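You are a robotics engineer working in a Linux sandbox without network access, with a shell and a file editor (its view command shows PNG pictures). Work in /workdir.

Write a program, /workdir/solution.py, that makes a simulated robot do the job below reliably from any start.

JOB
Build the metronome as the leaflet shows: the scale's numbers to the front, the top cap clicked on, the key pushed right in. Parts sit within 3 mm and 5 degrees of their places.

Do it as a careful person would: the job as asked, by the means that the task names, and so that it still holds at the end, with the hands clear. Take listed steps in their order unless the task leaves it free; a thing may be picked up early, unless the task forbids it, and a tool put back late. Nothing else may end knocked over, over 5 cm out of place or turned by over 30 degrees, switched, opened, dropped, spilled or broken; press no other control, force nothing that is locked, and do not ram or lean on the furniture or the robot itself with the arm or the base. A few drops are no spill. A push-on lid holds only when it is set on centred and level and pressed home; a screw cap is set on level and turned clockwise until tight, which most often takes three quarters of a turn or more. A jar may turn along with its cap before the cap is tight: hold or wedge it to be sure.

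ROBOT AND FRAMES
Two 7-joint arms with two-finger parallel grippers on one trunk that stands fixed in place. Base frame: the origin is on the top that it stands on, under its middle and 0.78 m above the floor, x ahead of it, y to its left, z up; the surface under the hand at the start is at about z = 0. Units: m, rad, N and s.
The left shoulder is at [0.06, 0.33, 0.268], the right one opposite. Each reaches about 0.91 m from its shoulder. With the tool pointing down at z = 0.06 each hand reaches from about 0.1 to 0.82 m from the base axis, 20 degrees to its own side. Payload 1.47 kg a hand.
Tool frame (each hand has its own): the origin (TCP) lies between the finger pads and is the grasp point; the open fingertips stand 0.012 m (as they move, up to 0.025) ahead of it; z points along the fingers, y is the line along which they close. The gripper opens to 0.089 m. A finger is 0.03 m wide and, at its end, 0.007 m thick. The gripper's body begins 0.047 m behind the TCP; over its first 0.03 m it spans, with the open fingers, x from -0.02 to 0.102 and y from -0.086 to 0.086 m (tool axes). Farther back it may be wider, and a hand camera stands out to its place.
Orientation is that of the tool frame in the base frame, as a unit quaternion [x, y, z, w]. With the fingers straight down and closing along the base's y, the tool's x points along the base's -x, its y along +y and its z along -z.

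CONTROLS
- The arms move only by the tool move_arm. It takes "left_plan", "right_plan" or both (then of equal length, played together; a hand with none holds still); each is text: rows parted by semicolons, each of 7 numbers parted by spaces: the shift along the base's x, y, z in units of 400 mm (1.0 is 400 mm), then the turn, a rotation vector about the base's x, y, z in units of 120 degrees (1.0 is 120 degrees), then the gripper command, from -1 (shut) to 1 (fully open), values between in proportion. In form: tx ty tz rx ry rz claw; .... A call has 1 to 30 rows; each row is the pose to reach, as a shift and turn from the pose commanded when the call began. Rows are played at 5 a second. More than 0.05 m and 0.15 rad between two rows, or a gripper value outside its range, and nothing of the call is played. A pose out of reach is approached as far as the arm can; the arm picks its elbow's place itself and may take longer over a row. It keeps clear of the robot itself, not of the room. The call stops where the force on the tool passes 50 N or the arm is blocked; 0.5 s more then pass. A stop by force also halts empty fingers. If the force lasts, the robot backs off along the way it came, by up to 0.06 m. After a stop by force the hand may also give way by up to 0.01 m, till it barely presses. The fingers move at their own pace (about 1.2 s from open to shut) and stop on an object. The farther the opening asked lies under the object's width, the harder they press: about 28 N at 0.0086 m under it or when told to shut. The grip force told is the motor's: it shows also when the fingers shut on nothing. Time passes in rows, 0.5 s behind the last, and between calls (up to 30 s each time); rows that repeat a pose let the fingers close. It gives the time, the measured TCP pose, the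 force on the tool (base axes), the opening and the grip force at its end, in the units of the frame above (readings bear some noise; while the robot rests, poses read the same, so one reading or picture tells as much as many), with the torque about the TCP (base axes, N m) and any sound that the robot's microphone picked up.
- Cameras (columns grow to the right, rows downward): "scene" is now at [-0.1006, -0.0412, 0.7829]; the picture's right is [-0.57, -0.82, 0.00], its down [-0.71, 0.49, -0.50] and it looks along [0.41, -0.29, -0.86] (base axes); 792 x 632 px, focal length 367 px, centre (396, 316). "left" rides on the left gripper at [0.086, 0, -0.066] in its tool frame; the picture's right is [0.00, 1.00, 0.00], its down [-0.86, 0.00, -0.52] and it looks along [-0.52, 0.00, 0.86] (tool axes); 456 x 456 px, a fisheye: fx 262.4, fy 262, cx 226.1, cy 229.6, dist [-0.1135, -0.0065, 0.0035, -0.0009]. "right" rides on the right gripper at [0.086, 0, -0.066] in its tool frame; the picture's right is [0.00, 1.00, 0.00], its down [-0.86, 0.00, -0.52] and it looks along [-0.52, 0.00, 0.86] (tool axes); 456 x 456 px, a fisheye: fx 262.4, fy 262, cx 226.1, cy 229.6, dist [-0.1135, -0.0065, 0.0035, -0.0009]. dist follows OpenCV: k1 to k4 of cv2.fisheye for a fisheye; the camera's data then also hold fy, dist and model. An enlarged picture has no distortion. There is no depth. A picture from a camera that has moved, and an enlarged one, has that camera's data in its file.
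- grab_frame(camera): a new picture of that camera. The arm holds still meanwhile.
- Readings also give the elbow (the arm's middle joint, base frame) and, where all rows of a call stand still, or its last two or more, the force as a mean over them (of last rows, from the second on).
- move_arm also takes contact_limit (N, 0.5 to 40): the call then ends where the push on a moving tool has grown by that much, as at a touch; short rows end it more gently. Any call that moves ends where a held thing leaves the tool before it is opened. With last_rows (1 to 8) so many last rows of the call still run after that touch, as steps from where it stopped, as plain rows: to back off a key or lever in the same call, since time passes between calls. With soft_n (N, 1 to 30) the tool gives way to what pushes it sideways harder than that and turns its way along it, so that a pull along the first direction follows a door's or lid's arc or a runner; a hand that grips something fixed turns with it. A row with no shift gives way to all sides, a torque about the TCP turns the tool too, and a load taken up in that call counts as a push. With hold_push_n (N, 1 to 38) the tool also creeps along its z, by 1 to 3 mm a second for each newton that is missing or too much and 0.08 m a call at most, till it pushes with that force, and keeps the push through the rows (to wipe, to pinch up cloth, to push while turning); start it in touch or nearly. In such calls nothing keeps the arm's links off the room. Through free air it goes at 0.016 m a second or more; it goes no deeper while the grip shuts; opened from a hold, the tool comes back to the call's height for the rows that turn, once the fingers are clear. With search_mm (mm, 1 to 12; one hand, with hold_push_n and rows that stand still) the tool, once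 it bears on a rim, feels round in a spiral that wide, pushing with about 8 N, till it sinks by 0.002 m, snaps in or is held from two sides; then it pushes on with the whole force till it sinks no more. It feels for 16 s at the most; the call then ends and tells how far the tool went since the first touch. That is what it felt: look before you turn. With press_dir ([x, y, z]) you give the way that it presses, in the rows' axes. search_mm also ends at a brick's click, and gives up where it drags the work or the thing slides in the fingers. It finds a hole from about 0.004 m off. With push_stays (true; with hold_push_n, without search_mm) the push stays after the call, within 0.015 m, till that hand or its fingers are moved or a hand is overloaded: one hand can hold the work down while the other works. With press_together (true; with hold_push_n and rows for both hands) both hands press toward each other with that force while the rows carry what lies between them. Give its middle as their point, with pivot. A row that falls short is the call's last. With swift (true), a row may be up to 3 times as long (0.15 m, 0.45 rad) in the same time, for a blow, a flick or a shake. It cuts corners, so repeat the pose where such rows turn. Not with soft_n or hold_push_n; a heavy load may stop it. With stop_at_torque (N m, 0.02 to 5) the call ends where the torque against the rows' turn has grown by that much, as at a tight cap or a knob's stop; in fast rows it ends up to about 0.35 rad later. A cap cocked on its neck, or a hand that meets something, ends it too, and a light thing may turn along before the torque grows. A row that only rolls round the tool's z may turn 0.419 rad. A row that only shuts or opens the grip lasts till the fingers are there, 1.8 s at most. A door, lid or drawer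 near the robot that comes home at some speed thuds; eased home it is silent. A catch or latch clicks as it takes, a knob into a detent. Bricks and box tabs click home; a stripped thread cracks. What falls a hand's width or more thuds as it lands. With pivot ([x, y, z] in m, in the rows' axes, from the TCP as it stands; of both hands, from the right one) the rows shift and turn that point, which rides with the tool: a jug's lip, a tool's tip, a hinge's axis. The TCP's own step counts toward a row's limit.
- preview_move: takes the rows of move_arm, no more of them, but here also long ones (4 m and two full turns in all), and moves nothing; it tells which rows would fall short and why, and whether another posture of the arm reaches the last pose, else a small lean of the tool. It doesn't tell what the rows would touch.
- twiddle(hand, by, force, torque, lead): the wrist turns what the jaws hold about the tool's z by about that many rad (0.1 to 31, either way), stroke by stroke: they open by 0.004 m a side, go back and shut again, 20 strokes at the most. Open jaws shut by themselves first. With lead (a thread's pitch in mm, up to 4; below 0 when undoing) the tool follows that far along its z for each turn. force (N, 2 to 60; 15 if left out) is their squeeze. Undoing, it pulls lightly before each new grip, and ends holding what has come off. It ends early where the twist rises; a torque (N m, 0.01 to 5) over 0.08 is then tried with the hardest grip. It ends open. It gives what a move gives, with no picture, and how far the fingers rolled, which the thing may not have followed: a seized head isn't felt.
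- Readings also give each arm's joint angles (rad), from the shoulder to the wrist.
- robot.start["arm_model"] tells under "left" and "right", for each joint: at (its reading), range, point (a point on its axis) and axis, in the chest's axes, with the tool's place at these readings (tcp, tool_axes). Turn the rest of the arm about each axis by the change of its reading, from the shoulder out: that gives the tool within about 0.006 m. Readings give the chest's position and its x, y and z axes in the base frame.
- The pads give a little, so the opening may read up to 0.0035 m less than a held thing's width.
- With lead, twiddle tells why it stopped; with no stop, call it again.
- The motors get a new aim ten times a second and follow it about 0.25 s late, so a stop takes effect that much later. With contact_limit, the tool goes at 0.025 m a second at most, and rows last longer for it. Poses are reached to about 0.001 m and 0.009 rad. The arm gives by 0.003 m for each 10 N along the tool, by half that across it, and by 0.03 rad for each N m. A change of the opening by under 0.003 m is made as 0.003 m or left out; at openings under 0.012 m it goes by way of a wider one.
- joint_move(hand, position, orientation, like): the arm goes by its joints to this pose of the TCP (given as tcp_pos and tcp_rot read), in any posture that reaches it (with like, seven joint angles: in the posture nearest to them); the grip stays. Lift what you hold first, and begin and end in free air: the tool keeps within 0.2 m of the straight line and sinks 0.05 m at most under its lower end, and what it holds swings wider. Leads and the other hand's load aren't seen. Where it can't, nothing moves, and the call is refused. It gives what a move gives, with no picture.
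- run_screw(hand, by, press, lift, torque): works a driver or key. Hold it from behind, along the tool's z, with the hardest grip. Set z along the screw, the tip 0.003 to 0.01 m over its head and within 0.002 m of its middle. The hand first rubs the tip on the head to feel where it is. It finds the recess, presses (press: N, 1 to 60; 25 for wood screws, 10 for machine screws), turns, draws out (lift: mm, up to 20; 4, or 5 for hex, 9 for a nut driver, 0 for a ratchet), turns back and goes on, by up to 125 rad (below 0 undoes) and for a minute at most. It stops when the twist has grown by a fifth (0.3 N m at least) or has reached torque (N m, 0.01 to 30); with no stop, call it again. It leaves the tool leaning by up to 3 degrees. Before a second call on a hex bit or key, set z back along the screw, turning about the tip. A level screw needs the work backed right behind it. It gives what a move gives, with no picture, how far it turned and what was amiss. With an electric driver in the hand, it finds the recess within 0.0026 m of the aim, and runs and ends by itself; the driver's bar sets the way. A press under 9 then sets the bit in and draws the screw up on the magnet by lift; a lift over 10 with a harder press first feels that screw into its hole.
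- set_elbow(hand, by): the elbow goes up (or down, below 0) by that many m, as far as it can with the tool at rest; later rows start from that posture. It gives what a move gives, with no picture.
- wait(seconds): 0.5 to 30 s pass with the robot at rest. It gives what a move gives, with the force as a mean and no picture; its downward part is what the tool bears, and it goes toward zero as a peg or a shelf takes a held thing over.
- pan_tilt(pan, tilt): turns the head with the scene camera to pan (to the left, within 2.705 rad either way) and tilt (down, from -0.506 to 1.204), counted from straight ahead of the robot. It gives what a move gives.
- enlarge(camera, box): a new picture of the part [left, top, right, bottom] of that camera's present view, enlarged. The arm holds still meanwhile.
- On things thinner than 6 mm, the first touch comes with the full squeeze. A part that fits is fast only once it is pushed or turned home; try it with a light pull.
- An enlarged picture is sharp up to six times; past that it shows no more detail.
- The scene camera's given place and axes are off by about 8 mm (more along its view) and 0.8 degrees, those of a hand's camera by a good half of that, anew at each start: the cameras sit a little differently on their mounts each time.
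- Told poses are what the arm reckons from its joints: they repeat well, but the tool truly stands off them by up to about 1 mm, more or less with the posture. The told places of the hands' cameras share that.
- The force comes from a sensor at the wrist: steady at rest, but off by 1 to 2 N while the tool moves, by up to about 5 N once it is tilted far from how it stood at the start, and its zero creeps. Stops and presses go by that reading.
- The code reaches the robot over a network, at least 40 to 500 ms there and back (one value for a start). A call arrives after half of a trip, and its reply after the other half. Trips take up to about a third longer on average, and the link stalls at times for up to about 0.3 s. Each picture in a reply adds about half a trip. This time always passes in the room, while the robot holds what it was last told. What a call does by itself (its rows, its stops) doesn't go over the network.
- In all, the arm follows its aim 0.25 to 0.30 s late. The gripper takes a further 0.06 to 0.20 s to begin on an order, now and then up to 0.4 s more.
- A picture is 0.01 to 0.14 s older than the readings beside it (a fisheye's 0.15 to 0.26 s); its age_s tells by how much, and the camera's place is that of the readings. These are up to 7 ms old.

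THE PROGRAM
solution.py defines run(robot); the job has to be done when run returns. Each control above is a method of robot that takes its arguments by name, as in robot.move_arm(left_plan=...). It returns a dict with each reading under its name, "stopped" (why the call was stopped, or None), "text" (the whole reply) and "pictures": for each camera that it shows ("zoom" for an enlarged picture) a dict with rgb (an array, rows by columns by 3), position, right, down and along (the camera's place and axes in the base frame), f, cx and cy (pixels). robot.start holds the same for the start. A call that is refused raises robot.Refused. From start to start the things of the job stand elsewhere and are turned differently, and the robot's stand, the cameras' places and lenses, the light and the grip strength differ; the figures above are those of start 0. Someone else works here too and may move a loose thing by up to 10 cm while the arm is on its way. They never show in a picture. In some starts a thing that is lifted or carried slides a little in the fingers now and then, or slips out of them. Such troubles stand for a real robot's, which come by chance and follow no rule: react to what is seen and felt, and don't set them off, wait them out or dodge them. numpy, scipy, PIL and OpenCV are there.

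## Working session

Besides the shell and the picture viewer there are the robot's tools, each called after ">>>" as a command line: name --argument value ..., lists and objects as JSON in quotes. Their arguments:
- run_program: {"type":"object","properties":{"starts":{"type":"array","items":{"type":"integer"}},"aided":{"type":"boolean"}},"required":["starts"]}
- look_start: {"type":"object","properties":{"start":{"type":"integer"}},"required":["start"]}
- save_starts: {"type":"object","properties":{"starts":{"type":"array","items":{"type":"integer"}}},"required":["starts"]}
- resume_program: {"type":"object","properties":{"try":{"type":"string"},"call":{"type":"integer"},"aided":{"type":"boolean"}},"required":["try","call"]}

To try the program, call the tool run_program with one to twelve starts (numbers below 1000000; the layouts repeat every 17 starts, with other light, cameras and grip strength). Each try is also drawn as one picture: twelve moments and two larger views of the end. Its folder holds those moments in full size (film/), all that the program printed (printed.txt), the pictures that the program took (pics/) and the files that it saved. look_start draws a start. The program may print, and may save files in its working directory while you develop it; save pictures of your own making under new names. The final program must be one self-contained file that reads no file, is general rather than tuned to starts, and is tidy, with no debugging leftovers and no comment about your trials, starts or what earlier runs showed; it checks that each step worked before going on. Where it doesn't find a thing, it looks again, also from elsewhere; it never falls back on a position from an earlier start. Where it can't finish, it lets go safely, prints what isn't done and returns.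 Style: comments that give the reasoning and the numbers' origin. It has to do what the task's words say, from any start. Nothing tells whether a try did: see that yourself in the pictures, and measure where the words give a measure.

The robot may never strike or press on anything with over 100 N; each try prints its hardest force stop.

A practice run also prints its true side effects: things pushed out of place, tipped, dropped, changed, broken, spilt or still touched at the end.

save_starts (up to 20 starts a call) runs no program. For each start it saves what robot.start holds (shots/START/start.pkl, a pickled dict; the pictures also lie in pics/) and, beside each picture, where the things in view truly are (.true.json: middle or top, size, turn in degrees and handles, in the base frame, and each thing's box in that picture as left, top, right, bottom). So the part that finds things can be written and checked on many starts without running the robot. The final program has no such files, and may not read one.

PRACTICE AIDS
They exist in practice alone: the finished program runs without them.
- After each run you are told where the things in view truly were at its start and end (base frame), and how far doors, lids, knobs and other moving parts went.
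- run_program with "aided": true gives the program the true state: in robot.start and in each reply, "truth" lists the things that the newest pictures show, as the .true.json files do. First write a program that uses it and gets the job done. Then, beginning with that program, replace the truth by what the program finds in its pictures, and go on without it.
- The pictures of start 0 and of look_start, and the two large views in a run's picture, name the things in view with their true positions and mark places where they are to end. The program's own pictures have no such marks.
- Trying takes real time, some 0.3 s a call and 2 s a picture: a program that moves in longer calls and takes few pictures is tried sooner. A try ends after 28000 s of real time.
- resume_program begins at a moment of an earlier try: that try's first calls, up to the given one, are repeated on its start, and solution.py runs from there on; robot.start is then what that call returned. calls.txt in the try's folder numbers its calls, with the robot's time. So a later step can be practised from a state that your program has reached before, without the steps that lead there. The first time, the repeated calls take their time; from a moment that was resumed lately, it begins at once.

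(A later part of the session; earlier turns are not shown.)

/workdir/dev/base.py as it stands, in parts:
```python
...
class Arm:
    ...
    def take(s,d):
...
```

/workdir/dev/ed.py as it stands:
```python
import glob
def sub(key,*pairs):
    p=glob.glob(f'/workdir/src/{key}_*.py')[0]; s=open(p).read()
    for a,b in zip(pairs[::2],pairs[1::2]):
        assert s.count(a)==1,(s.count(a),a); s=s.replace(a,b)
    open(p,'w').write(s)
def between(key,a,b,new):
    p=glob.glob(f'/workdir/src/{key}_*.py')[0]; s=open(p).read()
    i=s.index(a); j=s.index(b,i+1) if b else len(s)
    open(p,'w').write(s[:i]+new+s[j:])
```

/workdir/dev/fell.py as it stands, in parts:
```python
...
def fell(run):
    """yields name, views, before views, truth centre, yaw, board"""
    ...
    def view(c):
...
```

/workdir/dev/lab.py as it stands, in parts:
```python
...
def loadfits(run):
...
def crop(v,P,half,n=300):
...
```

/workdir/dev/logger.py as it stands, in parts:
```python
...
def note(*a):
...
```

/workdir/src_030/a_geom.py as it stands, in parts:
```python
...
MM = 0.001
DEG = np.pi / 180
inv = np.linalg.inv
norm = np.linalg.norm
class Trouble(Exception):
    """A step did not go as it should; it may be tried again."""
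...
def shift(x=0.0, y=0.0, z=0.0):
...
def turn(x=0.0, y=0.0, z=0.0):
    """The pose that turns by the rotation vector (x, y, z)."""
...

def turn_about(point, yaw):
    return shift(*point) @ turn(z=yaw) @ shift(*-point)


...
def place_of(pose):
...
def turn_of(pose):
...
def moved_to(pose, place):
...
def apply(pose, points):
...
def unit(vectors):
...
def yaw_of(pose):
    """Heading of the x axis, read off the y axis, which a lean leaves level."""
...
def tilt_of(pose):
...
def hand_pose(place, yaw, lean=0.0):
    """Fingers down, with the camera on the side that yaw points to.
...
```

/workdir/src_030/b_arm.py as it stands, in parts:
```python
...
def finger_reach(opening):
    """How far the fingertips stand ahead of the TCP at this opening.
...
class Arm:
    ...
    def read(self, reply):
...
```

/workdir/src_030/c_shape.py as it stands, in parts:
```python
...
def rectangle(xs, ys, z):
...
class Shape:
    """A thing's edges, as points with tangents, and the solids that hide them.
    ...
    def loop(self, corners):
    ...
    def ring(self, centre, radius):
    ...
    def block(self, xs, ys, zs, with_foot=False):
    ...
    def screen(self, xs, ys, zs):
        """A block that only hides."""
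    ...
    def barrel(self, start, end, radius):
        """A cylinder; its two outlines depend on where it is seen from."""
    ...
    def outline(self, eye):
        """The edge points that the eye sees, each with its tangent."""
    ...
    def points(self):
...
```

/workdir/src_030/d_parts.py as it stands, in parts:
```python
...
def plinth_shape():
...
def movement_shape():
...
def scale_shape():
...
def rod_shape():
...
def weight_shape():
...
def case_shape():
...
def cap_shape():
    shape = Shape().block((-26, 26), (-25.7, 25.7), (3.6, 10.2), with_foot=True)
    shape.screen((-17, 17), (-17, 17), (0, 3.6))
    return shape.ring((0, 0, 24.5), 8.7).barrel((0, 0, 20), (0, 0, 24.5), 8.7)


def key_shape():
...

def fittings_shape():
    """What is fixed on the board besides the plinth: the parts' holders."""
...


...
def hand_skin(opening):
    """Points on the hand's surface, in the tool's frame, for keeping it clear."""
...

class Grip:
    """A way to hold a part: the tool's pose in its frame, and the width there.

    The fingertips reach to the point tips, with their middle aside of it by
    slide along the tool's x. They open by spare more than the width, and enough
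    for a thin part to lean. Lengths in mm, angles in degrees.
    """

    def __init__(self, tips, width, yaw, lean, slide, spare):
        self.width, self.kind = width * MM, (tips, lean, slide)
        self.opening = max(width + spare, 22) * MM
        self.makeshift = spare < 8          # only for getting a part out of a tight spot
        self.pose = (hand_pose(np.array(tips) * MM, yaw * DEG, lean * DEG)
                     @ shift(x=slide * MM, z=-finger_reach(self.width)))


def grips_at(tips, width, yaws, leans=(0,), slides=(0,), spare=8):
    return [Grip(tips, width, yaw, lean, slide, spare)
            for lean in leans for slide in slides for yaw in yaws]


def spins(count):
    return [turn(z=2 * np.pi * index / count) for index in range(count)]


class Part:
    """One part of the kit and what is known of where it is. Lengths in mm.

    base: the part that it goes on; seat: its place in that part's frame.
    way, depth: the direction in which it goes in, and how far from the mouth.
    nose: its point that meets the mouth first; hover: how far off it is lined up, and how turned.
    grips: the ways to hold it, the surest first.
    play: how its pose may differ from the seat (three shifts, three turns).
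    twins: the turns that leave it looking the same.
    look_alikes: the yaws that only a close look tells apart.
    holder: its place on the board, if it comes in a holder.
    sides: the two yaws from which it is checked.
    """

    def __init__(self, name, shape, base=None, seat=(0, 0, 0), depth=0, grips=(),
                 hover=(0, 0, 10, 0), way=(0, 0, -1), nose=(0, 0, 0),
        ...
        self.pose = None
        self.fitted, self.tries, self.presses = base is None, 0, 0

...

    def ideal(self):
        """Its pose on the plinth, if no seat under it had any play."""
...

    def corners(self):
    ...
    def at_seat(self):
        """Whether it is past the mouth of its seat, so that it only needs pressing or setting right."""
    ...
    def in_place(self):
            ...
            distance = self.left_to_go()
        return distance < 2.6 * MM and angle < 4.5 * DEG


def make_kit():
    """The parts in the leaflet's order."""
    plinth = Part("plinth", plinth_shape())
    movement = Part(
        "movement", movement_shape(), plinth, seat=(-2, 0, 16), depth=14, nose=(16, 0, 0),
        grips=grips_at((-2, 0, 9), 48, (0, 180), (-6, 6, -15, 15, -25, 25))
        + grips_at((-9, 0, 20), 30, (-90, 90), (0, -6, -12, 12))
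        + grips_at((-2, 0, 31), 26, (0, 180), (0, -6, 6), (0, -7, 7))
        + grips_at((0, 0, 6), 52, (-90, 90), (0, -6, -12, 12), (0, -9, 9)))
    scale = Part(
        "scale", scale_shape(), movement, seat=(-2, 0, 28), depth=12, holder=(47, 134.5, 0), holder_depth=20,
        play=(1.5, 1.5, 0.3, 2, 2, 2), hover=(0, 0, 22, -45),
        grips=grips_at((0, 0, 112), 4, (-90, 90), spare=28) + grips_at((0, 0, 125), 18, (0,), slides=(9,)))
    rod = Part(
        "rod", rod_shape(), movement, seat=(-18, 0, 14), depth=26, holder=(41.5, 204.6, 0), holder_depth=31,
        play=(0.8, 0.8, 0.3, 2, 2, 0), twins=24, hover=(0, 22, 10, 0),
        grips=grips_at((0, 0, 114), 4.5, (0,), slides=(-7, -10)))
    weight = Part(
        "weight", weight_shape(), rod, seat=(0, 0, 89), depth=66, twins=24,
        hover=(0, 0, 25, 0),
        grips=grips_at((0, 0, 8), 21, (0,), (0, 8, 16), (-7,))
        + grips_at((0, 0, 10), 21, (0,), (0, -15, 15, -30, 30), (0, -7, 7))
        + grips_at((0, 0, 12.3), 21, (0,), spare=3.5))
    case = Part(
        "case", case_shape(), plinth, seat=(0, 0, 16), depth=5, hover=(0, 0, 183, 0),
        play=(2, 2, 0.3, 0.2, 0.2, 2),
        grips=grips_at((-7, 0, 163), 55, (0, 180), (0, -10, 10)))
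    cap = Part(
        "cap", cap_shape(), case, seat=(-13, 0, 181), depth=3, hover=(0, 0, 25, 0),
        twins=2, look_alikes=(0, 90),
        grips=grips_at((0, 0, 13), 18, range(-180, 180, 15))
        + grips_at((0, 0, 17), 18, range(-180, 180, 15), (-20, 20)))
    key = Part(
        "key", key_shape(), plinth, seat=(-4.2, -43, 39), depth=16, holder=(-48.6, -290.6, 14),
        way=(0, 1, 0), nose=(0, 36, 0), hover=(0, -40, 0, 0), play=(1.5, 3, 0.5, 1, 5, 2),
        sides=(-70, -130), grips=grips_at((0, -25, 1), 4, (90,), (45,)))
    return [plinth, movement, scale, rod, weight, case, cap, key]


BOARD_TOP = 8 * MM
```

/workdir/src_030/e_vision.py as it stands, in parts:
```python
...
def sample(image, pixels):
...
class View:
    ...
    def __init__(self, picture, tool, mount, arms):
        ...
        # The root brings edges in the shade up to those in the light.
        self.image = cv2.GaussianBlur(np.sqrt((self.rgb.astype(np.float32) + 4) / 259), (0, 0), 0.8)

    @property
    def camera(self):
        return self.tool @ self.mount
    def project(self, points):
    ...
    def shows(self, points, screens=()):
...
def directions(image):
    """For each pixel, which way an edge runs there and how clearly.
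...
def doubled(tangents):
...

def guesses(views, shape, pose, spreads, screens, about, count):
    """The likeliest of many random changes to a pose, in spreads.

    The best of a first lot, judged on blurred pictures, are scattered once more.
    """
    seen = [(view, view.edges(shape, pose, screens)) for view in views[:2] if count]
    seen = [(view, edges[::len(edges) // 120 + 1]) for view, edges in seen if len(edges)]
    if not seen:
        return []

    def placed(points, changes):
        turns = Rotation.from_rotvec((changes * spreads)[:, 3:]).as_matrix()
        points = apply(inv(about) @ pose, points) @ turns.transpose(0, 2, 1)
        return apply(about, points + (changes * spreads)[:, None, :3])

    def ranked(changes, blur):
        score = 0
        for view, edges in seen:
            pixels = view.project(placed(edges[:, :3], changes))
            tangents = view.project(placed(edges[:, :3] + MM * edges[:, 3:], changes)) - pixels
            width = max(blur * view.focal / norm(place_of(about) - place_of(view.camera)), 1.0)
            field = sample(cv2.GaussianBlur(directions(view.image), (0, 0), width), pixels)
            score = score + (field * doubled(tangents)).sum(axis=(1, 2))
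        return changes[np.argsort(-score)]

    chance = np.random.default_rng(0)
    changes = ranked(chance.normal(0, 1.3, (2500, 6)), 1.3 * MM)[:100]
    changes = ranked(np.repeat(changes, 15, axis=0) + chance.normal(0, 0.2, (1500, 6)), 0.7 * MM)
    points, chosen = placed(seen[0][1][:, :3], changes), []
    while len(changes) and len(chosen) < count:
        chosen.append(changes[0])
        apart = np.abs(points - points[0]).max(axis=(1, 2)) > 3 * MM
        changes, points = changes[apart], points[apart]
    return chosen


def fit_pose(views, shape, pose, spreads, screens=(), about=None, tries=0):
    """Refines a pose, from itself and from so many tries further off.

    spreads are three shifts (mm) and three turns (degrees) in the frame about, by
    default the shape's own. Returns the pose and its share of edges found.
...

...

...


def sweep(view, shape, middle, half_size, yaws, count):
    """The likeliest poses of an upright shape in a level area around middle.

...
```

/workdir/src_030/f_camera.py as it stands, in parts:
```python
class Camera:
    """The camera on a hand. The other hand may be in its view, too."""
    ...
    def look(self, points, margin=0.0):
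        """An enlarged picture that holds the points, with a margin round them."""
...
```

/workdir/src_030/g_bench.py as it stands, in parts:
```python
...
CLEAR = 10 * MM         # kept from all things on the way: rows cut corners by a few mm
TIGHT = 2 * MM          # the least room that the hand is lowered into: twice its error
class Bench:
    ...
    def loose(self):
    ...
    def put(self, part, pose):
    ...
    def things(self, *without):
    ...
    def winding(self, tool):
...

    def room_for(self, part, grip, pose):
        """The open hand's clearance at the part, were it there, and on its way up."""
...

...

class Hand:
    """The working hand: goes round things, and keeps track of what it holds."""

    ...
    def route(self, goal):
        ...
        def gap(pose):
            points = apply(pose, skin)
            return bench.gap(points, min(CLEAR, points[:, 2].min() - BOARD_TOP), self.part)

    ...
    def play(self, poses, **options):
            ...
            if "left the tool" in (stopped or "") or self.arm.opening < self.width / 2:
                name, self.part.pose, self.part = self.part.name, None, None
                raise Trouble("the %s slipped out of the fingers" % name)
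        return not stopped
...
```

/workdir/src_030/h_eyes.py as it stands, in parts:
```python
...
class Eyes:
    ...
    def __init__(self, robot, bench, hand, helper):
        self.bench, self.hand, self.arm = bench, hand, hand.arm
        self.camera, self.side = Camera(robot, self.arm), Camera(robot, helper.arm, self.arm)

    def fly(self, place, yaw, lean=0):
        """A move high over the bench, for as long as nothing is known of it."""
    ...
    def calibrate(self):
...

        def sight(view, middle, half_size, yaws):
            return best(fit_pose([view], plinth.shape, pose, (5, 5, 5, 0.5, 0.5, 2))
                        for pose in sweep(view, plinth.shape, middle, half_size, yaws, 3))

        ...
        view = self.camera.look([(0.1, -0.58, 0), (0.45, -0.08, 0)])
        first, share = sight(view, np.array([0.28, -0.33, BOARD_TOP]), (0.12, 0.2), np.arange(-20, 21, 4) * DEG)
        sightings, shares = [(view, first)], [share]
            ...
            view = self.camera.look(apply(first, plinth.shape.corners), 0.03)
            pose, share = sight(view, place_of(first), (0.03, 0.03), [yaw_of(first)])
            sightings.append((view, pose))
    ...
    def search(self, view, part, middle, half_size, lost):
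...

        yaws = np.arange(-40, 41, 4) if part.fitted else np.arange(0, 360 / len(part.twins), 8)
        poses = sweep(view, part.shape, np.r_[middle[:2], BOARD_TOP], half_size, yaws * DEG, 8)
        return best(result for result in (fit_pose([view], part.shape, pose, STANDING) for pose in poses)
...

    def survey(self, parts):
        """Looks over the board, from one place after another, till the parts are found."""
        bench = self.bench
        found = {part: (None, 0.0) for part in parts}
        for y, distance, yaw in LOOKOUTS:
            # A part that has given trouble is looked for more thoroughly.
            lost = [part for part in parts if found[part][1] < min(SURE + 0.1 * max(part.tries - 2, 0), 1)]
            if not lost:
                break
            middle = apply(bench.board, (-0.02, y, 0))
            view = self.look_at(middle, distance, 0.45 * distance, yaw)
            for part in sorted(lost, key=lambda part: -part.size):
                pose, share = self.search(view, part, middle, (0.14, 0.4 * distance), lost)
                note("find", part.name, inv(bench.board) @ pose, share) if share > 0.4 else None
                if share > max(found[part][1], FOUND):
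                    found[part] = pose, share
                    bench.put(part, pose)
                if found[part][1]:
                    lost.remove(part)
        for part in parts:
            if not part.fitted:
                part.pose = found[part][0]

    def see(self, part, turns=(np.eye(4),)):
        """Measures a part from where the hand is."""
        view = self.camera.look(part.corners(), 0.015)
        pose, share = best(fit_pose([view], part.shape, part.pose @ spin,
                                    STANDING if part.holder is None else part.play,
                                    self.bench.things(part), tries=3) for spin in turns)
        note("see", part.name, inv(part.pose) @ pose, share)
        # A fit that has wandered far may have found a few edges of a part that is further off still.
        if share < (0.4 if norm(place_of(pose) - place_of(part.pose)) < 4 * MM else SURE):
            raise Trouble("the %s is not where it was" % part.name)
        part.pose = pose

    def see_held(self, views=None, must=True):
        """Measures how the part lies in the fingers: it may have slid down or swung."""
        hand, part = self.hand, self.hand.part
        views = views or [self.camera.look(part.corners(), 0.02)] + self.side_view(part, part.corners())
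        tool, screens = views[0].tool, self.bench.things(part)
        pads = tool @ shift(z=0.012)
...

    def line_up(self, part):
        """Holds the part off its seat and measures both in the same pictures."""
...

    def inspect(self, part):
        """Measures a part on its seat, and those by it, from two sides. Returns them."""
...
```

```bash
cd /workdir; cat > /tmp/e.py <<'E'
exec(open('/workdir/dev/ed.py').read())
between('e','def sweep(',None,'''def sweep(view, shape, middle, half_size, stances, count, before=None):
    """The likeliest poses of a shape in one of the stances, in a level area around middle.

    The picture is laid flat at each height where the shape has level edges.
    There the edges look the same wherever the shape stands, so that one
    correlation tries all places. What an earlier view before shows too counts less.
    """
    cell = max(1.2 * norm(place_of(view.camera) - middle) / view.focal, 0.7 * MM)
    margin = int(max(norm(apply(stance, shape.points())[:, :2], axis=1).max() for stance in stances) / cell) + 5
    xs, ys = (np.arange(-int(half / cell) - margin, int(half / cell) + margin + 1) * cell
              for half in half_size)
    grid = np.stack(np.meshgrid(xs, ys, 0.0), axis=-1).reshape(-1, 3) + middle

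    @lru_cache(maxsize=None)
    def field(view, height):
        pixels = view.project(grid + (0, 0, height)).reshape(len(ys), len(xs), 2)
        inside = ((pixels > 1) & (pixels < np.array(view.rgb.shape[1::-1]) - 2)).all(axis=2)
        return directions(sample(view.image, pixels)) * inside[..., None]

    def scores(view, stamps):
        return cv2.GaussianBlur(sum(cv2.matchTemplate(field(view, height), stamp, cv2.TM_CCORR)
                                    for height, stamp in stamps.items()), (0, 0), 0.7)

    found = []
    for stance in stances:
        edges = shape.outline(apply(inv(stance), place_of(view.camera) - middle))
        edges = np.c_[apply(stance, edges[:, :3]), edges[:, 3:] @ stance[:3, :3].T]
        edges = edges[np.abs(edges[:, 5]) < 0.7]
        cells = np.round(edges[:, :2] / cell).astype(int) + margin
        heights = np.where(np.abs(edges[:, 5]) < 0.01, edges[:, 2].round(3), 4 * (edges[:, 2] / 4).round(3))
        stamps = {height: np.zeros((2 * margin + 1, 2 * margin + 1, 2), np.float32) for height in heights}
        for height, (column, row), angle in zip(heights, cells, doubled(edges[:, 3:])):
            stamps[height][row, column] += angle / len(edges)
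        score = scores(view, stamps)
        if before:
            score -= 0.7 * np.maximum(cv2.dilate(scores(before, stamps), np.ones((3, 3))), 0)
        rows, columns = np.nonzero(score == cv2.dilate(score, np.ones((9, 9))))
        for index in np.argsort(-score[rows, columns])[:count]:
            row, column = rows[index], columns[index]
            place = middle + np.array([xs[column + margin], ys[row + margin], 0])
            found.append((score[row, column], shift(*place) @ stance))
    poses = []
    for _, pose in sorted(found, key=lambda item: -item[0]):
        if all(norm(place_of(pose) - place_of(other)) > 4 * MM
               or norm(turn_of(inv(other) @ pose)) > 20 * DEG for other in poses):
            poses.append(pose)
            if len(poses) == count:
                break
    return poses
''')
sub('h','np.arange(-20, 21, 4) * DEG)','headings(range(-20, 21, 4)))','(0.03, 0.03), [yaw_of(first)])','(0.03, 0.03), [turn(z=yaw_of(first))])',
 'def sight(view, middle, half_size, yaws):','def sight(view, middle, half_size, stances):','middle, half_size, yaws, 3))','middle, half_size, stances, 3))',
 'half_size, yaws * DEG, 8)','half_size, headings(yaws), 8)')
sub('a','def turn_about(','''def headings(degrees):
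    return [turn(z=yaw * DEG) for yaw in degrees]


def turn_about(''')
sub('d','shape.screen((-17, 17), (-17, 17), (0, 3.6))','shape.block((-17.6, 17.6), (-17.6, 17.6), (3.4, 0))')
E
python /tmp/e.py; cat > /tmp/s.py <<'E'
exec(open('/workdir/dev/fell.py').read())
import time
K={p.name:p for p in make_kit()}
R={'scale':[(0,90),(90,0)],'rod':[(0,90)],'key':[(0,90),(0,0)],'weight':[(0,0),(0,90)],'cap':[(0,0),(0,180),(0,145)],'movement':[(0,0),(90,0),(-90,0)],'case':[(0,0)]}
def resting(p,s): return shift(*-apply(s,p.middle)[:2],-apply(s,p.shape.corners)[:,2].min())@s
for s in sys.argv[1]:
    for n,V,B,c,y,board in fell(f'031_start{s}'):
        p=K[n]; t=time.time(); st=[h@resting(p,turn(a*DEG,b*DEG)) for a,b in R[n] for h in headings(np.arange(0,360,min(0.005/p.size/DEG,10)))]
        out=[]
        for v,b,(ly,d,_) in zip(V,B,LOOKOUTS):
            mid=apply(board,(-0.02,ly,0))
            if np.abs(c-mid).max()>0.45*d: out.append('  -  '); continue
            for bb in (b,):
                P=sweep(v,p.shape,mid,(0.45*d,0.45*d),st,40,bb); C=[]
                for q in P:
                    m=apply(q,p.middle)
                    if all(norm(m-o)>0.03 for o in C): C.append(m)
                e=[norm((m-c)[:2]) for m in C]; i=next((i for i,x in enumerate(e) if x<0.03),None)
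                out.append('%s/%d(%.0f)'%(i,len(C),e[i]/MM if i is not None else -1))
        print(s,n,*out,'%.0fs'%(time.time()-t),flush=True)
E
(OMP_NUM_THREADS=1 python /tmp/s.py 0123 > /tmp/o1 2>&1 & OMP_NUM_THREADS=1 python /tmp/s.py 4567 > /tmp/o2 2>&1; wait; cat /tmp/o1 /tmp/o2)
```

```text
0 movement   -   0/2(7) 0/3(13) 44s
0 scale   -   0/3(2) 0/3(2) 25s
0 rod 0/3(3)   -   0/5(6) 30s
0 case 0/8(2)   -     -   11s
0 cap 1/4(8)   -   0/3(2) 23s
1 scale   -   0/3(1) 0/3(2) 20s
1 rod 0/4(2)   -   0/5(2) 32s
2 scale   -   0/4(4) 0/3(1) 23s
2 rod 0/3(9)   -   1/5(4) 32s
2 weight 0/4(17)   -     -   1s
2 cap 0/3(1)   -     -   11s
2 key 0/9(1)   -     -   5s
3 scale   -   0/3(23) 2/3(5) 21s
3 rod 0/5(26)   -   0/7(5) 34s
3 weight   -   0/5(2) 0/6(2) 5s
3 cap 0/2(11)   -     -   13s
3 key 0/6(2)   -     -   7s
4 scale   -   0/4(11) 0/2(8) 27s
4 rod 0/5(6)   -   0/5(1) 35s
4 weight   -   None/9(-1)   -   3s
4 cap 0/2(2)   -     -   13s
4 key 0/12(3)   -     -   7s
5 scale   -   1/4(2) 0/2(18) 24s
5 rod 0/3(9)   -   0/5(7) 34s
5 weight   -   0/7(3) 1/6(3) 5s
5 cap 0/2(3)   -     -   13s
5 key 2/10(4)   -     -   7s
6 scale   -   0/2(1) 0/2(2) 23s
6 rod 0/4(7)   -   0/3(8) 30s
6 weight   -     -     -   0s
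6 cap 0/2(1)   -     -   15s
6 key 0/8(1)   -     -   8s
7 scale   -   0/3(1) 0/3(2) 18s
7 rod 0/2(7)   -   0/4(2) 35s
7 weight   -   0/6(16) 3/7(3) 6s
7 cap 0/2(1)   -     -   13s
7 key 0/11(3)   -     -   7s
```

```bash
cd /workdir; grep -n 'headings\|stances' src/*.py | head -20; cat /tmp/o1 | wc -l
```

```text
src/a_geom.py:44:def headings(degrees):
src/e_vision.py:206:def sweep(view, shape, middle, half_size, stances, count, before=None):
src/e_vision.py:207:    """The likeliest poses of a shape in one of the stances, in a level area around middle.
src/e_vision.py:214:    margin = int(max(norm(apply(stance, shape.points())[:, :2], axis=1).max() for stance in stances) / cell) + 5
src/e_vision.py:230:    for stance in stances:
src/h_eyes.py:36:        def sight(view, middle, half_size, stances):
src/h_eyes.py:38:                        for pose in sweep(view, plinth.shape, middle, half_size, stances, 3))
src/h_eyes.py:43:        first, share = sight(view, np.array([0.28, -0.33, BOARD_TOP]), (0.12, 0.2), headings(range(-20, 21, 4)))
src/h_eyes.py:112:        poses = sweep(view, part.shape, np.r_[middle[:2], BOARD_TOP], half_size, headings(yaws), 8)
17
```

```bash
cd /workdir; python - <<'E'
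import pickle
for s in range(8):
    L=pickle.load(open(f'/workdir/runs/031_start{s}/log.pkl','rb'))
    T={t['name']:t for c in L for t in c[2].get('truth',[])}
    print(s,[(n[:8],T[n].get('tilt'),T[n].get('foot_top_z')) for n in ('top cap','tempo scale','pendulum rod') if n in T])
print(T['top cap'],T['project board'],T['leaflet'])
E
cat > /tmp/v.py <<'E'
exec(open('/workdir/dev/lab.py').read())
F=loadfits('030_start32'); V={v.call:v for f in F for v in f['views']}
B=[p for s,p in F[-1]['screens']+F[-2]['screens']][0]
ims=[]
for P in ((47,134.5,20),(41.5,204.6,31)):
    P=apply(B,np.array(P)*MM)
    c=[(v.focal/norm(P-place_of(v.camera)),v.call) for v in V.values() if v.call>45 and v.shows(P[None]).all()]
    c=sorted(c)[::-1][:4]; print(c)
    ims.append(np.hstack([crop(V[k],P,0.025,330) for _,k in c]))
cv2.imwrite('/tmp/m.png',np.vstack(ims)[...,::-1])
E
python /tmp/v.py
```

```text
0 [('top cap', 180, [0.008, 0.035]), ('tempo sc', 90, [0.008, 0.026]), ('pendulum', 88, [-0.004, 0.013])]
1 [('top cap', 0, [0.008, 0.035]), ('tempo sc', 75, [0.008, 0.053]), ('pendulum', 90, [0.025, 0.037])]
2 [('top cap', 140, [-0.004, 0.05]), ('tempo sc', 76, [0.008, 0.057]), ('pendulum', 88, [-0.004, 0.013])]
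3 [('top cap', 127, [-0.002, 0.057]), ('tempo sc', 1, [0.008, 0.158]), ('pendulum', 115, [0.003, 0.082])]
4 [('top cap', 0, [0.008, 0.035]), ('tempo sc', 90, [0.0, 0.018]), ('pendulum', 88, [0.02, 0.037])]
5 [('top cap', 0, [0.008, 0.035]), ('tempo sc', 50, [0.008, 0.113]), ('pendulum', 87, [0.02, 0.04])]
6 [('top cap', 0, [0.008, 0.035]), ('tempo sc', 90, [0.008, 0.012]), ('pendulum', 88, [-0.004, 0.014])]
7 [('top cap', 0, [0.008, 0.035]), ('tempo sc', 90, [0.008, 0.012]), ('pendulum', 88, [-0.004, 0.013])]
{'name': 'top cap', 'centre': [0.277, -0.485, 0.022], 'size': [0.052, 0.053, 0.027], 'yaw': -86.0, 'tilt': 0, 'foot_top_z': [0.008, 0.035]} {'name': 'project board', 'centre': [0.259, -0.31, 0.019], 'size': [0.7, 0.175, 0.038], 'yaw': -90.0, 'tilt': 0, 'foot_top_z': [0.0, 0.038]} {'name': 'leaflet', 'centre': [0.45, -0.31, 0.154], 'size': [0.42, 0.193, 0.307], 'yaw': -90.0, 'tilt': 0, 'foot_top_z': [0.0, 0.307]}
[(np.float64(2987.7977039416205), 51), (np.float64(2313.5737839696926), 54), (np.float64(2301.405294004354), 87), (np.float64(2014.504894015774), 91)]
[(np.float64(3523.7711618083104), 84), (np.float64(2623.7840331584016), 87), (np.float64(2196.7272446349966), 91), (np.float64(1937.404777440532), 125)]
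```

View /tmp/m.png

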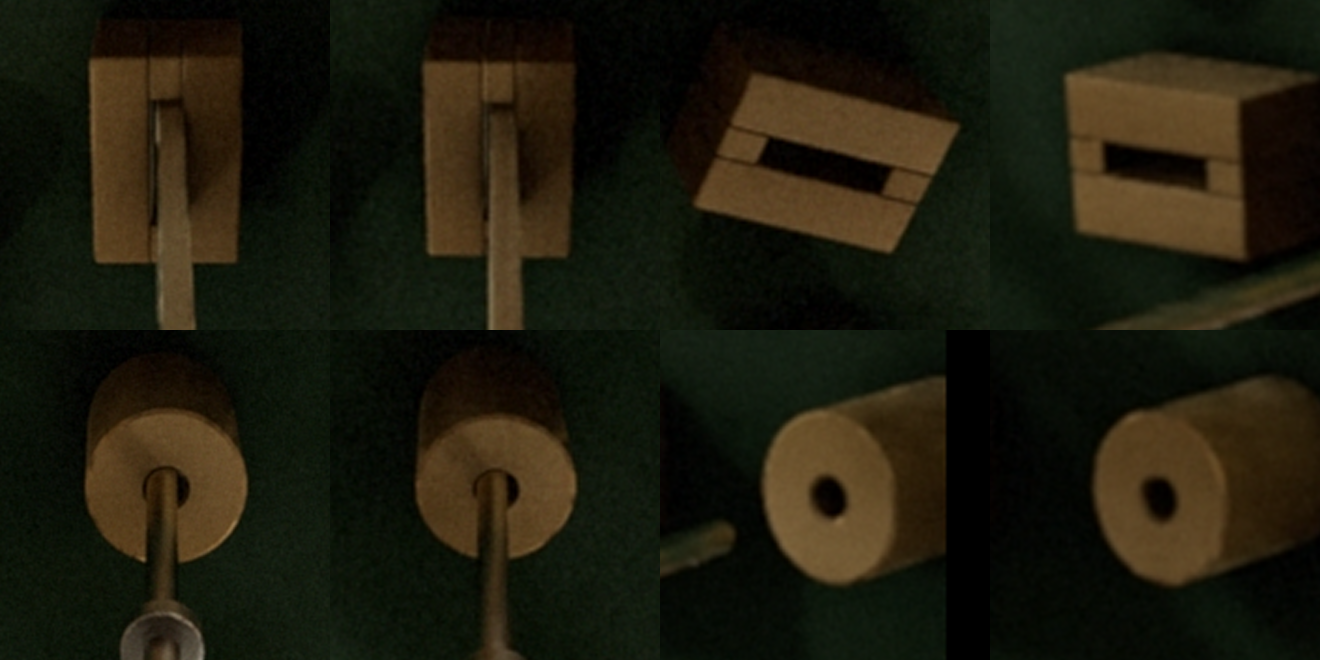

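```bash
cd /workdir; cat > /tmp/e.py <<'E'
exec(open('/workdir/dev/ed.py').read())
# ---- parts
sub('d','''    return shape.ring((0, 0, 24.5), 8.7)''','''    shape.screen((-4.5, 4.5), (-4.5, 4.5), (10.2, 27))
    return shape.ring((0, 0, 24.5), 8.7)''',
'''def fittings_shape():''','''def slot_shape():
    """The scale's holder."""
    return Shape().block((-11.3, 11.3), (-16, 16), (0, 20)).loop(rectangle((-2.5, 2.5), (-9.7, 9.7), 20))


def socket_shape():
    """The rod's holder."""
    return Shape().barrel((0, 0, 0), (0, 0, 30), 11).ring((0, 0, 30), 10.9).ring((0, 0, 29.9), 3)


def fittings_shape():''',
'BOARD_TOP = 8 * MM','BOARD_TOP = 8 * MM\nBOARD_HALF = (87.5 * MM, 350 * MM)')
between('d','class Grip:','    def ideal(self):','''class Grip:
    """A way to hold a part: the tool's pose in its frame, and the width there.

    The fingertips reach to the point tips, with their middle aside of it by
    slide along the tool's x. They open by spare more than the width, and enough
    for a thin part to lean. A makeshift grip only takes the part to a better
    place; a low one goes down to what it lies on; a roll turns the grip about the
    part's y. Lengths in mm, angles in degrees.
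    """

    def __init__(self, tips, width, yaw, lean, slide, spare=8, makeshift=False, low=False, roll=0):
        self.width, self.kind = width * MM, (tips, lean, slide)
        self.opening = max(width + spare, 22) * MM
        self.makeshift, self.low, self.roll, self.rank = makeshift, low, roll * DEG, 0
        self.pose = (turn(y=self.roll) @ hand_pose(np.array(tips) * MM, yaw * DEG, lean * DEG)
                     @ shift(x=slide * MM, z=-finger_reach(self.width)))


def grips_at(tips, width, yaws, leans=(0,), slides=(0,), **options):
    return [Grip(tips, width, yaw, lean, slide, **options)
            for lean in leans for slide in slides for yaw in yaws]


def side_grips(z, past, width, yaws, leans, low=False):
    """Makeshift grips for a part that has fallen over: at height z, so far past its axis.

    A leaning hand reaches a thin part on the mat with the fingers' corners alone.
    """
    return [Grip((side * past * np.cos(yaw * DEG), side * past * np.sin(yaw * DEG), z), width, yaw,
                 side * lean, -15 * side * np.sign(90 - lean) * low, makeshift=True, low=low)
            for lean in leans for side in (-1, 1) for yaw in yaws]


def stick_grips(width, yaws):
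    """Side grips on the scale or the rod. At 45 degrees, near its top, one can stand it up."""
    return [grip for z, leans in ((138, (45,)), (120, (45,)), (135, (90,)), (110, (90, 65)), (65, (90, 65, 115)),
                                  (35, (90, 135)), (14, (90, 135)))
            for past, low in ((6, False), (2, True)) for grip in side_grips(z, past, width, yaws, leans, low)]


def spins(count):
    return headings(np.arange(count) * 360 / count)


def flips(z):
    """No turn, and the half turn end over end at height z."""
    return [np.eye(4), shift(z=2 * z * MM) @ turn(y=np.pi)]


class Part:
    """One part of the kit and what is known of where it is. Lengths in mm, angles in degrees.

    base: the part that it goes on; seat: its place in that part's frame.
    way, depth: the direction in which it goes in, and how far from the mouth.
    nose: its point that meets the mouth first; hover: how far off it is lined up, and at what yaw.
    grips: the ways to hold it, the surest first.
    play: how its pose may differ from the seat (three shifts, three turns).
    twins: the turns that leave it the same; look_alikes: those that only a close look tells apart.
    rests: the turns about x and y in which it may come to lie after a fall.
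    holder: its place on the board, if it comes in a holder; holder_shape: that holder's edges.
    sides: the two yaws from which it is checked.
    """

    def __init__(self, name, shape, base=None, seat=(0, 0, 0), depth=0, grips=(),
                 hover=(0, 0, 10, 0), way=(0, 0, -1), nose=(0, 0, 0), play=(1.5, 1.5, 0.3, 0.2, 0.2, 1),
                 twins=spins(1), look_alikes=spins(1), rests=((0, 0),), holder=None, holder_shape=None,
                 sides=(-115, 120)):
        self.name, self.shape, self.base = name, shape, base
        self.seat = shift(*np.array(seat) * MM)
        self.way, self.depth = np.array(way), depth * MM
        self.nose, self.hover = np.array(nose) * MM, shift(*np.array(hover[:3]) * MM) @ turn(z=hover[3] * DEG)
        self.slim = name in ("scale", "rod", "weight")      # measured from the side as well
        self.grips, self.play, self.sides = grips, play, sides
        for index, grip in enumerate(grips):
            grip.rank = np.log1p(sum(other.kind != grip.kind for other in grips[:index]))
        self.twins, self.look_alikes = twins, look_alikes
        self.holder, self.holder_shape = holder and shift(*np.array(holder) * MM), holder_shape
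        self.middle = (shape.corners.min(axis=0) + shape.corners.max(axis=0)) / 2
        self.size = np.ptp(shape.corners, axis=0).max()
        self.rests = [self.resting(turn(x * DEG, y * DEG)) for x, y in rests]
        self.pose = None
        self.last_held = None   # its pose before it slipped or was laid down
        self.astray = False     # whether it lies otherwise than upright on the mat, in its holder or its seat
        self.tumbled = False    # whether it ever did
        self.roll = 0.0         # how far it is turned on its seat: the key may go in with its wing flat
        self.fitted, self.tries, self.presses = base is None, 0, 0

    def resting(self, spin):
        """Its pose when it lies turned like that on a level surface, with its middle over the origin."""
        return shift(*-apply(spin, self.middle)[:2], -apply(spin, self.shape.corners)[:, 2].min()) @ spin

    def stances(self):
        """All its rests at all headings, in steps that move its ends by 2.5 mm."""
        return [heading @ rest for rest in self.rests for heading in spins(max(int(1.25 * self.size / MM), 36))]

    def goal(self, short=0.0, roll=None):
        """Its pose when it is that far short of its seat."""
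        return (self.base.pose @ self.seat @ shift(*-short * self.way)
                @ turn(y=self.roll if roll is None else roll))

    def next_roll(self):
        """The hand can turn the seated key by 45 degrees at a time."""
        return min(self.roll + 45 * DEG, 0.0)

''')
between('d','def make_kit():','BOARD_TOP = ','''def make_kit():
    """The parts in the leaflet's order."""
    plinth = Part("plinth", plinth_shape())
    movement = Part(
        "movement", movement_shape(), plinth, seat=(-2, 0, 16), depth=14, nose=(16, 0, 0),
        rests=((0, 0), (90, 0), (-90, 0), (0, -93), (0, 128)),
        grips=grips_at((-2, 0, 9), 48, (0, 180), (-6, 6, -15, 15, -25, 25))
        + grips_at((-9, 0, 20), 30, (-90, 90), (0, -6, -12, 12))
        + grips_at((-2, 0, 31), 26, (0, 180), (0, -6, 6), (0, -7, 7))
        + grips_at((0, 0, 6), 52, (-90, 90), (0, -6, -12, 12), (0, -9, 9))
        + side_grips(7, -5, 52, (-90, 90), (70, 85)) + side_grips(9, -3, 48, (0, 180), (70, 85)))
    scale = Part(
        "scale", scale_shape(), movement, seat=(-2, 0, 28), depth=12, hover=(0, 0, 22, -45),
        play=(1.5, 1.5, 0.3, 2, 2, 2), rests=((0, 90), (90, 0)),
        holder=(47, 134.5, 0), holder_shape=slot_shape(),
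        grips=grips_at((0, 0, 112), 4, (-90, 90), spare=28) + grips_at((0, 0, 125), 18, (0,), slides=(9,))
        + stick_grips(18, (0, 180)) + stick_grips(4, (-90, 90)))
    rod = Part(
        "rod", rod_shape(), movement, seat=(-18, 0, 14), depth=26, hover=(0, 22, 10, 0),
        play=(0.8, 0.8, 0.3, 2, 2, 0), twins=spins(24), look_alikes=flips(77.5), rests=((0, 90),),
        holder=(41.5, 204.6, 0), holder_shape=socket_shape(),
        grips=grips_at((0, 0, 114), 4.5, (0,), slides=(-7, -10)) + stick_grips(4.5, (0,)))
    weight = Part(
        "weight", weight_shape(), rod, seat=(0, 0, 89), depth=66, hover=(0, 0, 25, 0),
        twins=[flip @ spin for flip in flips(8) for spin in spins(24)], rests=((0, 0), (0, 90)),
        grips=grips_at((0, 0, 8), 21, (0,), (0, 8, 16), (-7,))
        + grips_at((0, 0, 10), 21, (0,), (0, -15, 15, -30, 30), (0, -7, 7))
        + grips_at((0, 0, 12.3), 21, (0,), spare=3.5, makeshift=True)
        + grips_at((0, 0, 14), 21, (0,), (-45, 45), makeshift=True) + side_grips(12, 3, 21, (0,), (75,)))
    case = Part(
        "case", case_shape(), plinth, seat=(0, 0, 16), depth=5, hover=(0, 0, 183, 0),
        play=(2, 2, 0.3, 0.2, 0.2, 2),
        grips=grips_at((-7, 0, 163), 55, (0, 180), (0, -10, 10)))
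    cap = Part(
        "cap", cap_shape(), case, seat=(-13, 0, 181), depth=3, hover=(0, 0, 25, 0),
        twins=spins(2), look_alikes=headings((0, 90)), rests=((0, 0), (0, 140), (0, 180)),
        grips=grips_at((0, 0, 13), 18, range(-180, 180, 15))
        + grips_at((0, 0, 17), 18, range(-180, 180, 15), (-20, 20))
        + side_grips(9, 3, 52, (0, 90), (90, 100)) + side_grips(12, 3, 52, (0, 90), (140, 160, 180)))
    key = Part(
        "key", key_shape(), plinth, seat=(-4.2, -43, 39), depth=16, hover=(0, -40, 0, 0),
        way=(0, 1, 0), nose=(0, 36, 0), play=(1.5, 3, 0.5, 1, 5, 2), sides=(-70, -130),
        twins=[np.eye(4), turn(y=np.pi)], rests=((0, -90), (0, 0)), holder=(-48.6, -290.6, 14),
        grips=grips_at((0, -25, 1), 4, (90,), (45,))
        + grips_at((0, -32, -2), 24, (90,), (45,), (15,), low=True, roll=90)
        + grips_at((0, -27, -2), 24, (-90, 90), (0,), (0, -10, 10), makeshift=True, low=True, roll=90)
        + grips_at((0, -27, 2), 4, (-90, 90), makeshift=True)
        + [grip for roll in (90, 0) for grip in grips_at(
            (0, 18, -2.5), 5, (-90, 90), (0,), (-18, 0, 18), makeshift=True, low=True, roll=roll)])
    return [plinth, movement, scale, rod, weight, case, cap, key]


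''')
sub('d','return distance < 2.6 * MM and angle < 4.5 * DEG','return distance < 2.6 * MM and angle < 4.5 * DEG and not self.roll')
# ---- vision
between('e','def guesses(','def fit_pose(','''def guesses(views, shape, pose, spreads, screens, about, count):
    """The likeliest of many random changes to a pose, in spreads.

    The best of each lot, judged on blurred pictures, are scattered again, more
    narrowly and with less blur.
    """
    seen = [(view, view.edges(shape, pose, screens)) for view in views if count]
    seen = [(view, edges[::len(edges) // 100 + 1]) for view, edges in seen if len(edges)]
    if not seen:
        return []

    def placed(points, changes):
        turns = Rotation.from_rotvec((changes * spreads)[:, 3:]).as_matrix()
        points = apply(inv(about) @ pose, points) @ turns.transpose(0, 2, 1)
        return apply(about, points + (changes * spreads)[:, None, :3])

    def ranked(changes, blur):
        score = 0
        for view, edges in seen:
            pixels = view.project(placed(edges[:, :3], changes))
            tangents = view.project(placed(edges[:, :3] + MM * edges[:, 3:], changes)) - pixels
            width = max(blur * view.focal / norm(place_of(about) - place_of(view.camera)), 1.0)
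            field = sample(cv2.GaussianBlur(view.directions, (0, 0), width), pixels)
            score = score + (field * doubled(tangents)).sum(axis=(1, 2))
        return changes[np.argsort(-score)]

    chance, blur, scatter = np.random.default_rng(0), max(spreads[:3].max() / 4, 1.3 * MM), 0.2
    changes = ranked(chance.normal(0, 1.3, (2500, 6)), blur)
    while blur > MM:
        blur *= 0.55
        changes = ranked(np.repeat(changes[:100], 15, axis=0) + chance.normal(0, scatter, (1500, 6)), blur)
        scatter *= 0.55
    points, chosen = placed(seen[0][1][:, :3], changes), []
    while len(changes) and len(chosen) < count:
        chosen.append(changes[0])
        apart = np.abs(points - points[0]).max(axis=(1, 2)) > 3 * MM
        changes, points = changes[apart], points[apart]
    return chosen


''')
sub('e','''(0, 0), 0.8)

    @property''','''(0, 0), 0.8)
        self.directions = directions(self.image)

    @property''')
# ---- bench
between('g','    def room_for(','class Hand:','''    def height(self, points):
        """How far the lowest of the points is over the board or, beside it, the table."""
        over_board = (np.abs(apply(inv(self.board), points)[:, :2]) < np.add(BOARD_HALF, TIGHT)).all(axis=1)
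        return (points[:, 2] - BOARD_TOP * over_board).min()

    def room_for(self, part, grip, pose):
        """The open hand's clearance at the part, were it there, and on its way up."""
        tool, gap = pose @ grip.pose, CLEAR
        # Leaning further, the wrist would come down among things; the key's end of the board is free.
        if tilt_of(tool) < (116 if part.name == "key" else 127) * DEG or self.spare_reach(tool) < 8 * MM:
            return 0.0
        skin = apply(tool, hand_skin(grip.opening)) + (0, 0, 4.5 * MM * grip.low)
        if self.height(skin) < TIGHT:
            return 0.0
        for rise in (0, 0.015, 0.03, 0.05):
            if gap > TIGHT:
                gap = self.gap(skin + (0, 0, rise), gap, part)
        return gap

    def takes(self, part, pose, grips):
        """Yields the ways to take the part at pose: their worth, the grip and the twin pose."""
        for grip in grips:
            for twin in part.twins:
                room = self.room_for(part, grip, pose @ twin)
                if room > TIGHT:
                    # Room counts most, then a sure grip, then an unwound wrist.
                    ends = [pose @ twin] + [part.goal(roll=-grip.roll)] * (not grip.makeshift)
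                    wound = sum(self.winding(end @ grip.pose) ** 2 for end in ends)
                    # In a low grip both fingers have to reach down.
                    uneven = 20 * abs((pose @ twin @ grip.pose)[2, 1]) * grip.makeshift
                    yield min(room, 6 * MM) / MM - grip.rank - wound / 6 - uneven, grip, pose @ twin

    def free_places(self, part, rests):
        """Poses on the mat where the part could lie well apart, the nearest first."""
        places = [self.board @ shift(x, y) for x in (-0.04, -0.01, 0.02) for y in np.arange(-0.3, 0.31, 0.04)]
        for place in sorted(places, key=lambda place: norm(place_of(place) - apply(part.pose, part.middle))):
            for pose in [place @ spin @ rest for rest in rests for spin in spins(12)]:
                on_board = np.abs(apply(inv(self.board) @ pose, part.shape.corners)[:, :2]) < BOARD_HALF
                if on_board.all() and self.gap(apply(pose, part.shape.points()), 2 * CLEAR, part) > 1.5 * CLEAR:
                    yield pose

    def tipped(self, part, grip, place):
        """The pose in which the part is let go at the place.

        Where the hand would lean by over 45 degrees, a squat part is set on its edge
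        and drops the rest of the way: they all right themselves from 50 degrees.
        """
        fingers = (place @ grip.pose)[:3, 2]
        excess = np.arccos(np.clip(-fingers[2], -1, 1)) - 45 * DEG
        if part.holder is not None or tilt_of(place) > DEG or excess < DEG:
            return place
        spin = turn(*unit(np.cross(fingers, (0, 0, -1))) * min(excess, 50 * DEG)) @ moved_to(place, (0, 0, 0))
        return shift(*apply(place, part.middle * (1, 1, 0))) @ part.resting(spin)

    def plan(self, part):
        """The part's next move: the grip, its twin pose, and the place to take it to (None: its seat).

        The search goes backward from the seat: first to places where it stands
        upright, then to places where it lies, and can be taken for those.
        """
        seated = part.at_seat()
        leads = {grip: None for grip in part.grips if not grip.makeshift and self.room_for(
            part, grip, part.goal(roll=part.next_roll() if seated else -grip.roll)) > TIGHT}
        takes = [take[1:] for take in sorted(self.takes(part, part.pose, leads if seated else part.grips),
                                             key=lambda take: -take[0])]
        for grip, pose in takes:
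            if grip in leads and (not seated or norm(turn_of(inv(part.goal()) @ pose)) < 12 * DEG):
                return grip, pose, None
        upright = ([self.board @ part.holder @ spin for spin in spins(max(len(part.twins), 2))]
                   if part.holder_shape else self.free_places(part, part.rests[:1]))
        for places in (upright, self.free_places(part, part.rests)) if takes and not seated else ():
            onward = list(leads)
            for place in places:
                if any(worth + grip.rank * (grip.makeshift or grip.low) > 4
                       for worth, grip, _ in self.takes(part, place, onward)):
                    for grip in set(part.grips) - set(leads):
                        if self.room_for(part, grip, self.tipped(part, grip, place)) > 2 * TIGHT:
                            leads[grip] = self.tipped(part, grip, place)
                if any(grip in leads for grip, _ in takes[:3]) and not part.holder_shape:
                    break
            for grip, pose in takes:
                if grip in leads:
                    return grip, pose, leads[grip]
        raise Trouble("the hand can't get at the %s" % part.name)


''')
sub('g','min(CLEAR, points[:, 2].min() - BOARD_TOP)','min(CLEAR, bench.height(points))',
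'''                name, self.part.pose, self.part = self.part.name, None, None
                raise Trouble("the %s slipped out of the fingers" % name)''','''                part, self.part = self.part, None
                part.last_held, part.pose = part.pose, None
                raise Trouble("the %s slipped out of the fingers" % part.name)''')
# ---- eyes
between('h','    def survey(','    def see(','''    def survey(self, parts):
        """Looks over the board, from one place after another, till the parts are found."""
        bench, views = self.bench, []
        found = {part: (None, 0.0) for part in parts}
        for y, distance, yaw in LOOKOUTS:
            lost = [part for part in parts if found[part][1] < SURE]
            if not lost and len(views) >= 3:
                break
            middle = apply(bench.board, (-0.02, y, 0))
            views.append(self.look_at(middle, distance, 0.5 * distance, yaw))
            for part in sorted(lost, key=lambda part: -part.size):
                pose, share = self.search(views[-1], part, middle, (0.14, 0.4 * distance), lost)
                note("find", part.name, inv(bench.board) @ pose, share) if share > 0.4 else None
                if share > max(found[part][1], FOUND):
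                    found[part] = pose, share
                    bench.put(part, pose)
                if found[part][1]:
                    lost.remove(part)
        self.first_views = self.first_views or views
        for part in parts:
            if not part.fitted:
                part.pose, part.astray = found[part][0], False
        part = bench.loose()[0]
        # After a mishap, the part whose turn it is gets a closer look.
        if found[part][1] < (SURE if part.tries < 2 else 1) or part.doubts > 1:
            self.hunt(part, views)

    def look_round(self, part):
        """Close views of the part from over it and from three sides."""
        middle = apply(part.pose, part.middle)
        return [self.look_at(middle, 0.19 + part.size / 2, 0.03 + 0.6 * part.size, yaw, slant)
                for yaw, slant in ((-90, 0), (-110, 35), (0, 35), (110, 35))]

    def leads(self, part, views):
        """Yields poses at which a part that may have fallen seems to be, the likeliest first."""
        if part.pose is not None:
            yield part.pose
        lists = [sweep(view, part.shape, apply(self.bench.board, (-0.02, y, 0)), (0.45 * distance,) * 2,
                       part.stances(), 40, before)
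                 for view, before, (y, distance, _) in zip(views, self.first_views, LOOKOUTS)]
        if part.last_held is not None:
            lists.sort(key=lambda poses: norm(apply(poses[0], part.middle) - place_of(part.last_held)))
        for poses in zip(*lists):
            yield from poses

    def make_out(self, part, views):
        """The pose near the part's own that fits the views best, however it lies, and its share."""
        screens, floor = self.bench.things(part), np.r_[apply(part.pose, part.middle)[:2], BOARD_TOP]

        def refine(pose, share_of_spreads):
            longest = pose[:3, np.ptp(part.shape.corners, axis=0).argmax()]
            about = shift(*apply(pose, part.middle)) @ turn(z=np.arctan2(longest[1], longest[0]))
            spreads = share_of_spreads * np.array([part.size / MM / 10, 4, 12, 12, 12, 5])
            return fit_pose(views, part.shape, pose, spreads, screens, about, 2)

        starts = [part.pose] + sweep(views[0], part.shape, floor, (0.04, 0.04), part.stances(), 5)
        results = [refine(start, 1) for start in starts]
        if part.name == "scale":        # it may even have landed on its foot
            results += [fit_pose(views, part.shape, shift(*floor) @ heading, (12, 12, 0.5, 1, 1, 25), screens, tries=2)
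                        for heading in headings((0, 90))]
        pose = best(refine(best(results)[0] @ spin, 0.5) for spin in part.look_alikes)[0]
        if len(part.twins) > 2:         # it is round: the y axis is laid level, for the fingers to close along
            pose = pose @ turn(z=np.arctan2(pose[2, 1], pose[2, 0]))
        return refine(pose, 0.15)

    def hunt(self, part, views):
        """Follows up one lead after another, till the part is made out."""
        surveyed, visited, results = part.pose, [], []
        for part.pose in self.leads(part, views):
            middle = apply(part.pose, part.middle)
            if all(norm(middle - other) > 0.03 for other in visited):
                visited.append(middle)
                try:
                    results.append(self.make_out(part, self.look_round(part)))
                    note("hunt", part.name, middle / MM, apply(results[-1][0], part.middle) / MM, tilt_of(results[-1][0]) / DEG, results[-1][1])
                except Trouble:
                    continue
                if results[-1][1] > SURE or len(results) == 6:
                    break
        pose, share = best(results)
        part.pose, part.doubts = surveyed, 0
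        if share > FOUND and (surveyed is None or min(
                np.abs(apply(pose @ spin @ twin, part.shape.corners) - part.corners()).max()
                for spin in part.look_alikes for twin in part.twins) > 4 * MM):
            part.pose, part.astray, part.tumbled = pose, True, True

    def read_scale(self, scale):
        """Tells by the print which face of a scale that has tumbled is its front, and which end its top.

        The back is blank, and so are the lowest 30 mm of the front.
        """
        views = self.look_round(scale)
        heights = np.arange(34, 146, 0.5)
        strip = np.stack(np.meshgrid(-2.0, heights, np.arange(-6, 6.1, 0.5)), axis=-1)[:, 0][..., [0, 2, 1]] * MM

        def evidence(pose):
            total = 0
            for view in views:
                if unit(place_of(view.camera) - apply(pose, scale.middle)) @ pose[:3, 0] > 0.25:
                    grey = sample(view.rgb.mean(axis=2).astype(np.float32) + 4, view.project(apply(pose, strip)))
                    marks = np.abs(cv2.GaussianBlur(grey, (0, 0), 1.2) / cv2.blur(grey, (3, 21)) - 1).mean(axis=1)
                    # Print varies the brightness by 4 percent and more, a blank face by under one.
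                    shown = view.shows(apply(pose, strip[:, 12]), self.bench.things(scale))
                    total += (np.minimum(marks[shown], 0.04) - 0.015).sum()
            # With nothing else to go by, its foot lies nearest to where the foot was.
            far = norm(place_of(pose) - place_of(scale.pose if scale.last_held is None else scale.last_held))
            note("print", total, far)
            return total - far

        scale.pose = max((scale.pose @ flip @ spin for flip in flips(75) for spin in spins(2)), key=evidence)

''')
sub('h','''Camera(robot, helper.arm, self.arm)
''','''Camera(robot, helper.arm, self.arm)
        self.first_views = []   # of the board, before anything was moved
''','np.arange(0, 360 / len(part.twins), 8)','np.arange(0, 360 / len(part.twins), 8)',
'''            raise Trouble("the %s is not where it was" % part.name)
        part.pose = pose''','''            part.doubts += 1
            raise Trouble("the %s is not where it was" % part.name)
        part.pose = pose''')
sub('d','        self.fitted, self.tries, self.presses = base is None, 0, 0','        self.doubts = 0         # how often a close look did not find it\n        self.fitted, self.tries, self.presses = base is None, 0, 0')
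between('h','    def line_up(','    def inspect(','''    def line_up(self, part, mouth, seen):
        """Measures the held part and the thing seen in the same pictures. mouth: where it is to go in."""
        both = [*part.corners(), *seen.corners()]
        views = [self.camera.look(both, 0.008), *self.side_view(part, both),
                 self.camera.look([apply(mouth, part.nose), apply(part.pose, part.nose)], 0.03)]
        self.see_held(views)
        screens = self.bench.things(seen) if seen in self.bench.kit else [(part.shape, part.pose)]
        pose, share = fit_pose(views, seen.shape, seen.pose, np.multiply(seen.play, 0.7), screens, tries=3)
        note("base", seen.name, inv(seen.pose) @ pose, share)
        if share < GLIMPSED:
            raise Trouble("the %s is not where it was" % seen.name)
        if part.name != "case":     # which hides too much of the plinth for a close measure
            self.bench.put(seen, pose)

''')
E
python /tmp/e.py
```

```text
(no output)
```

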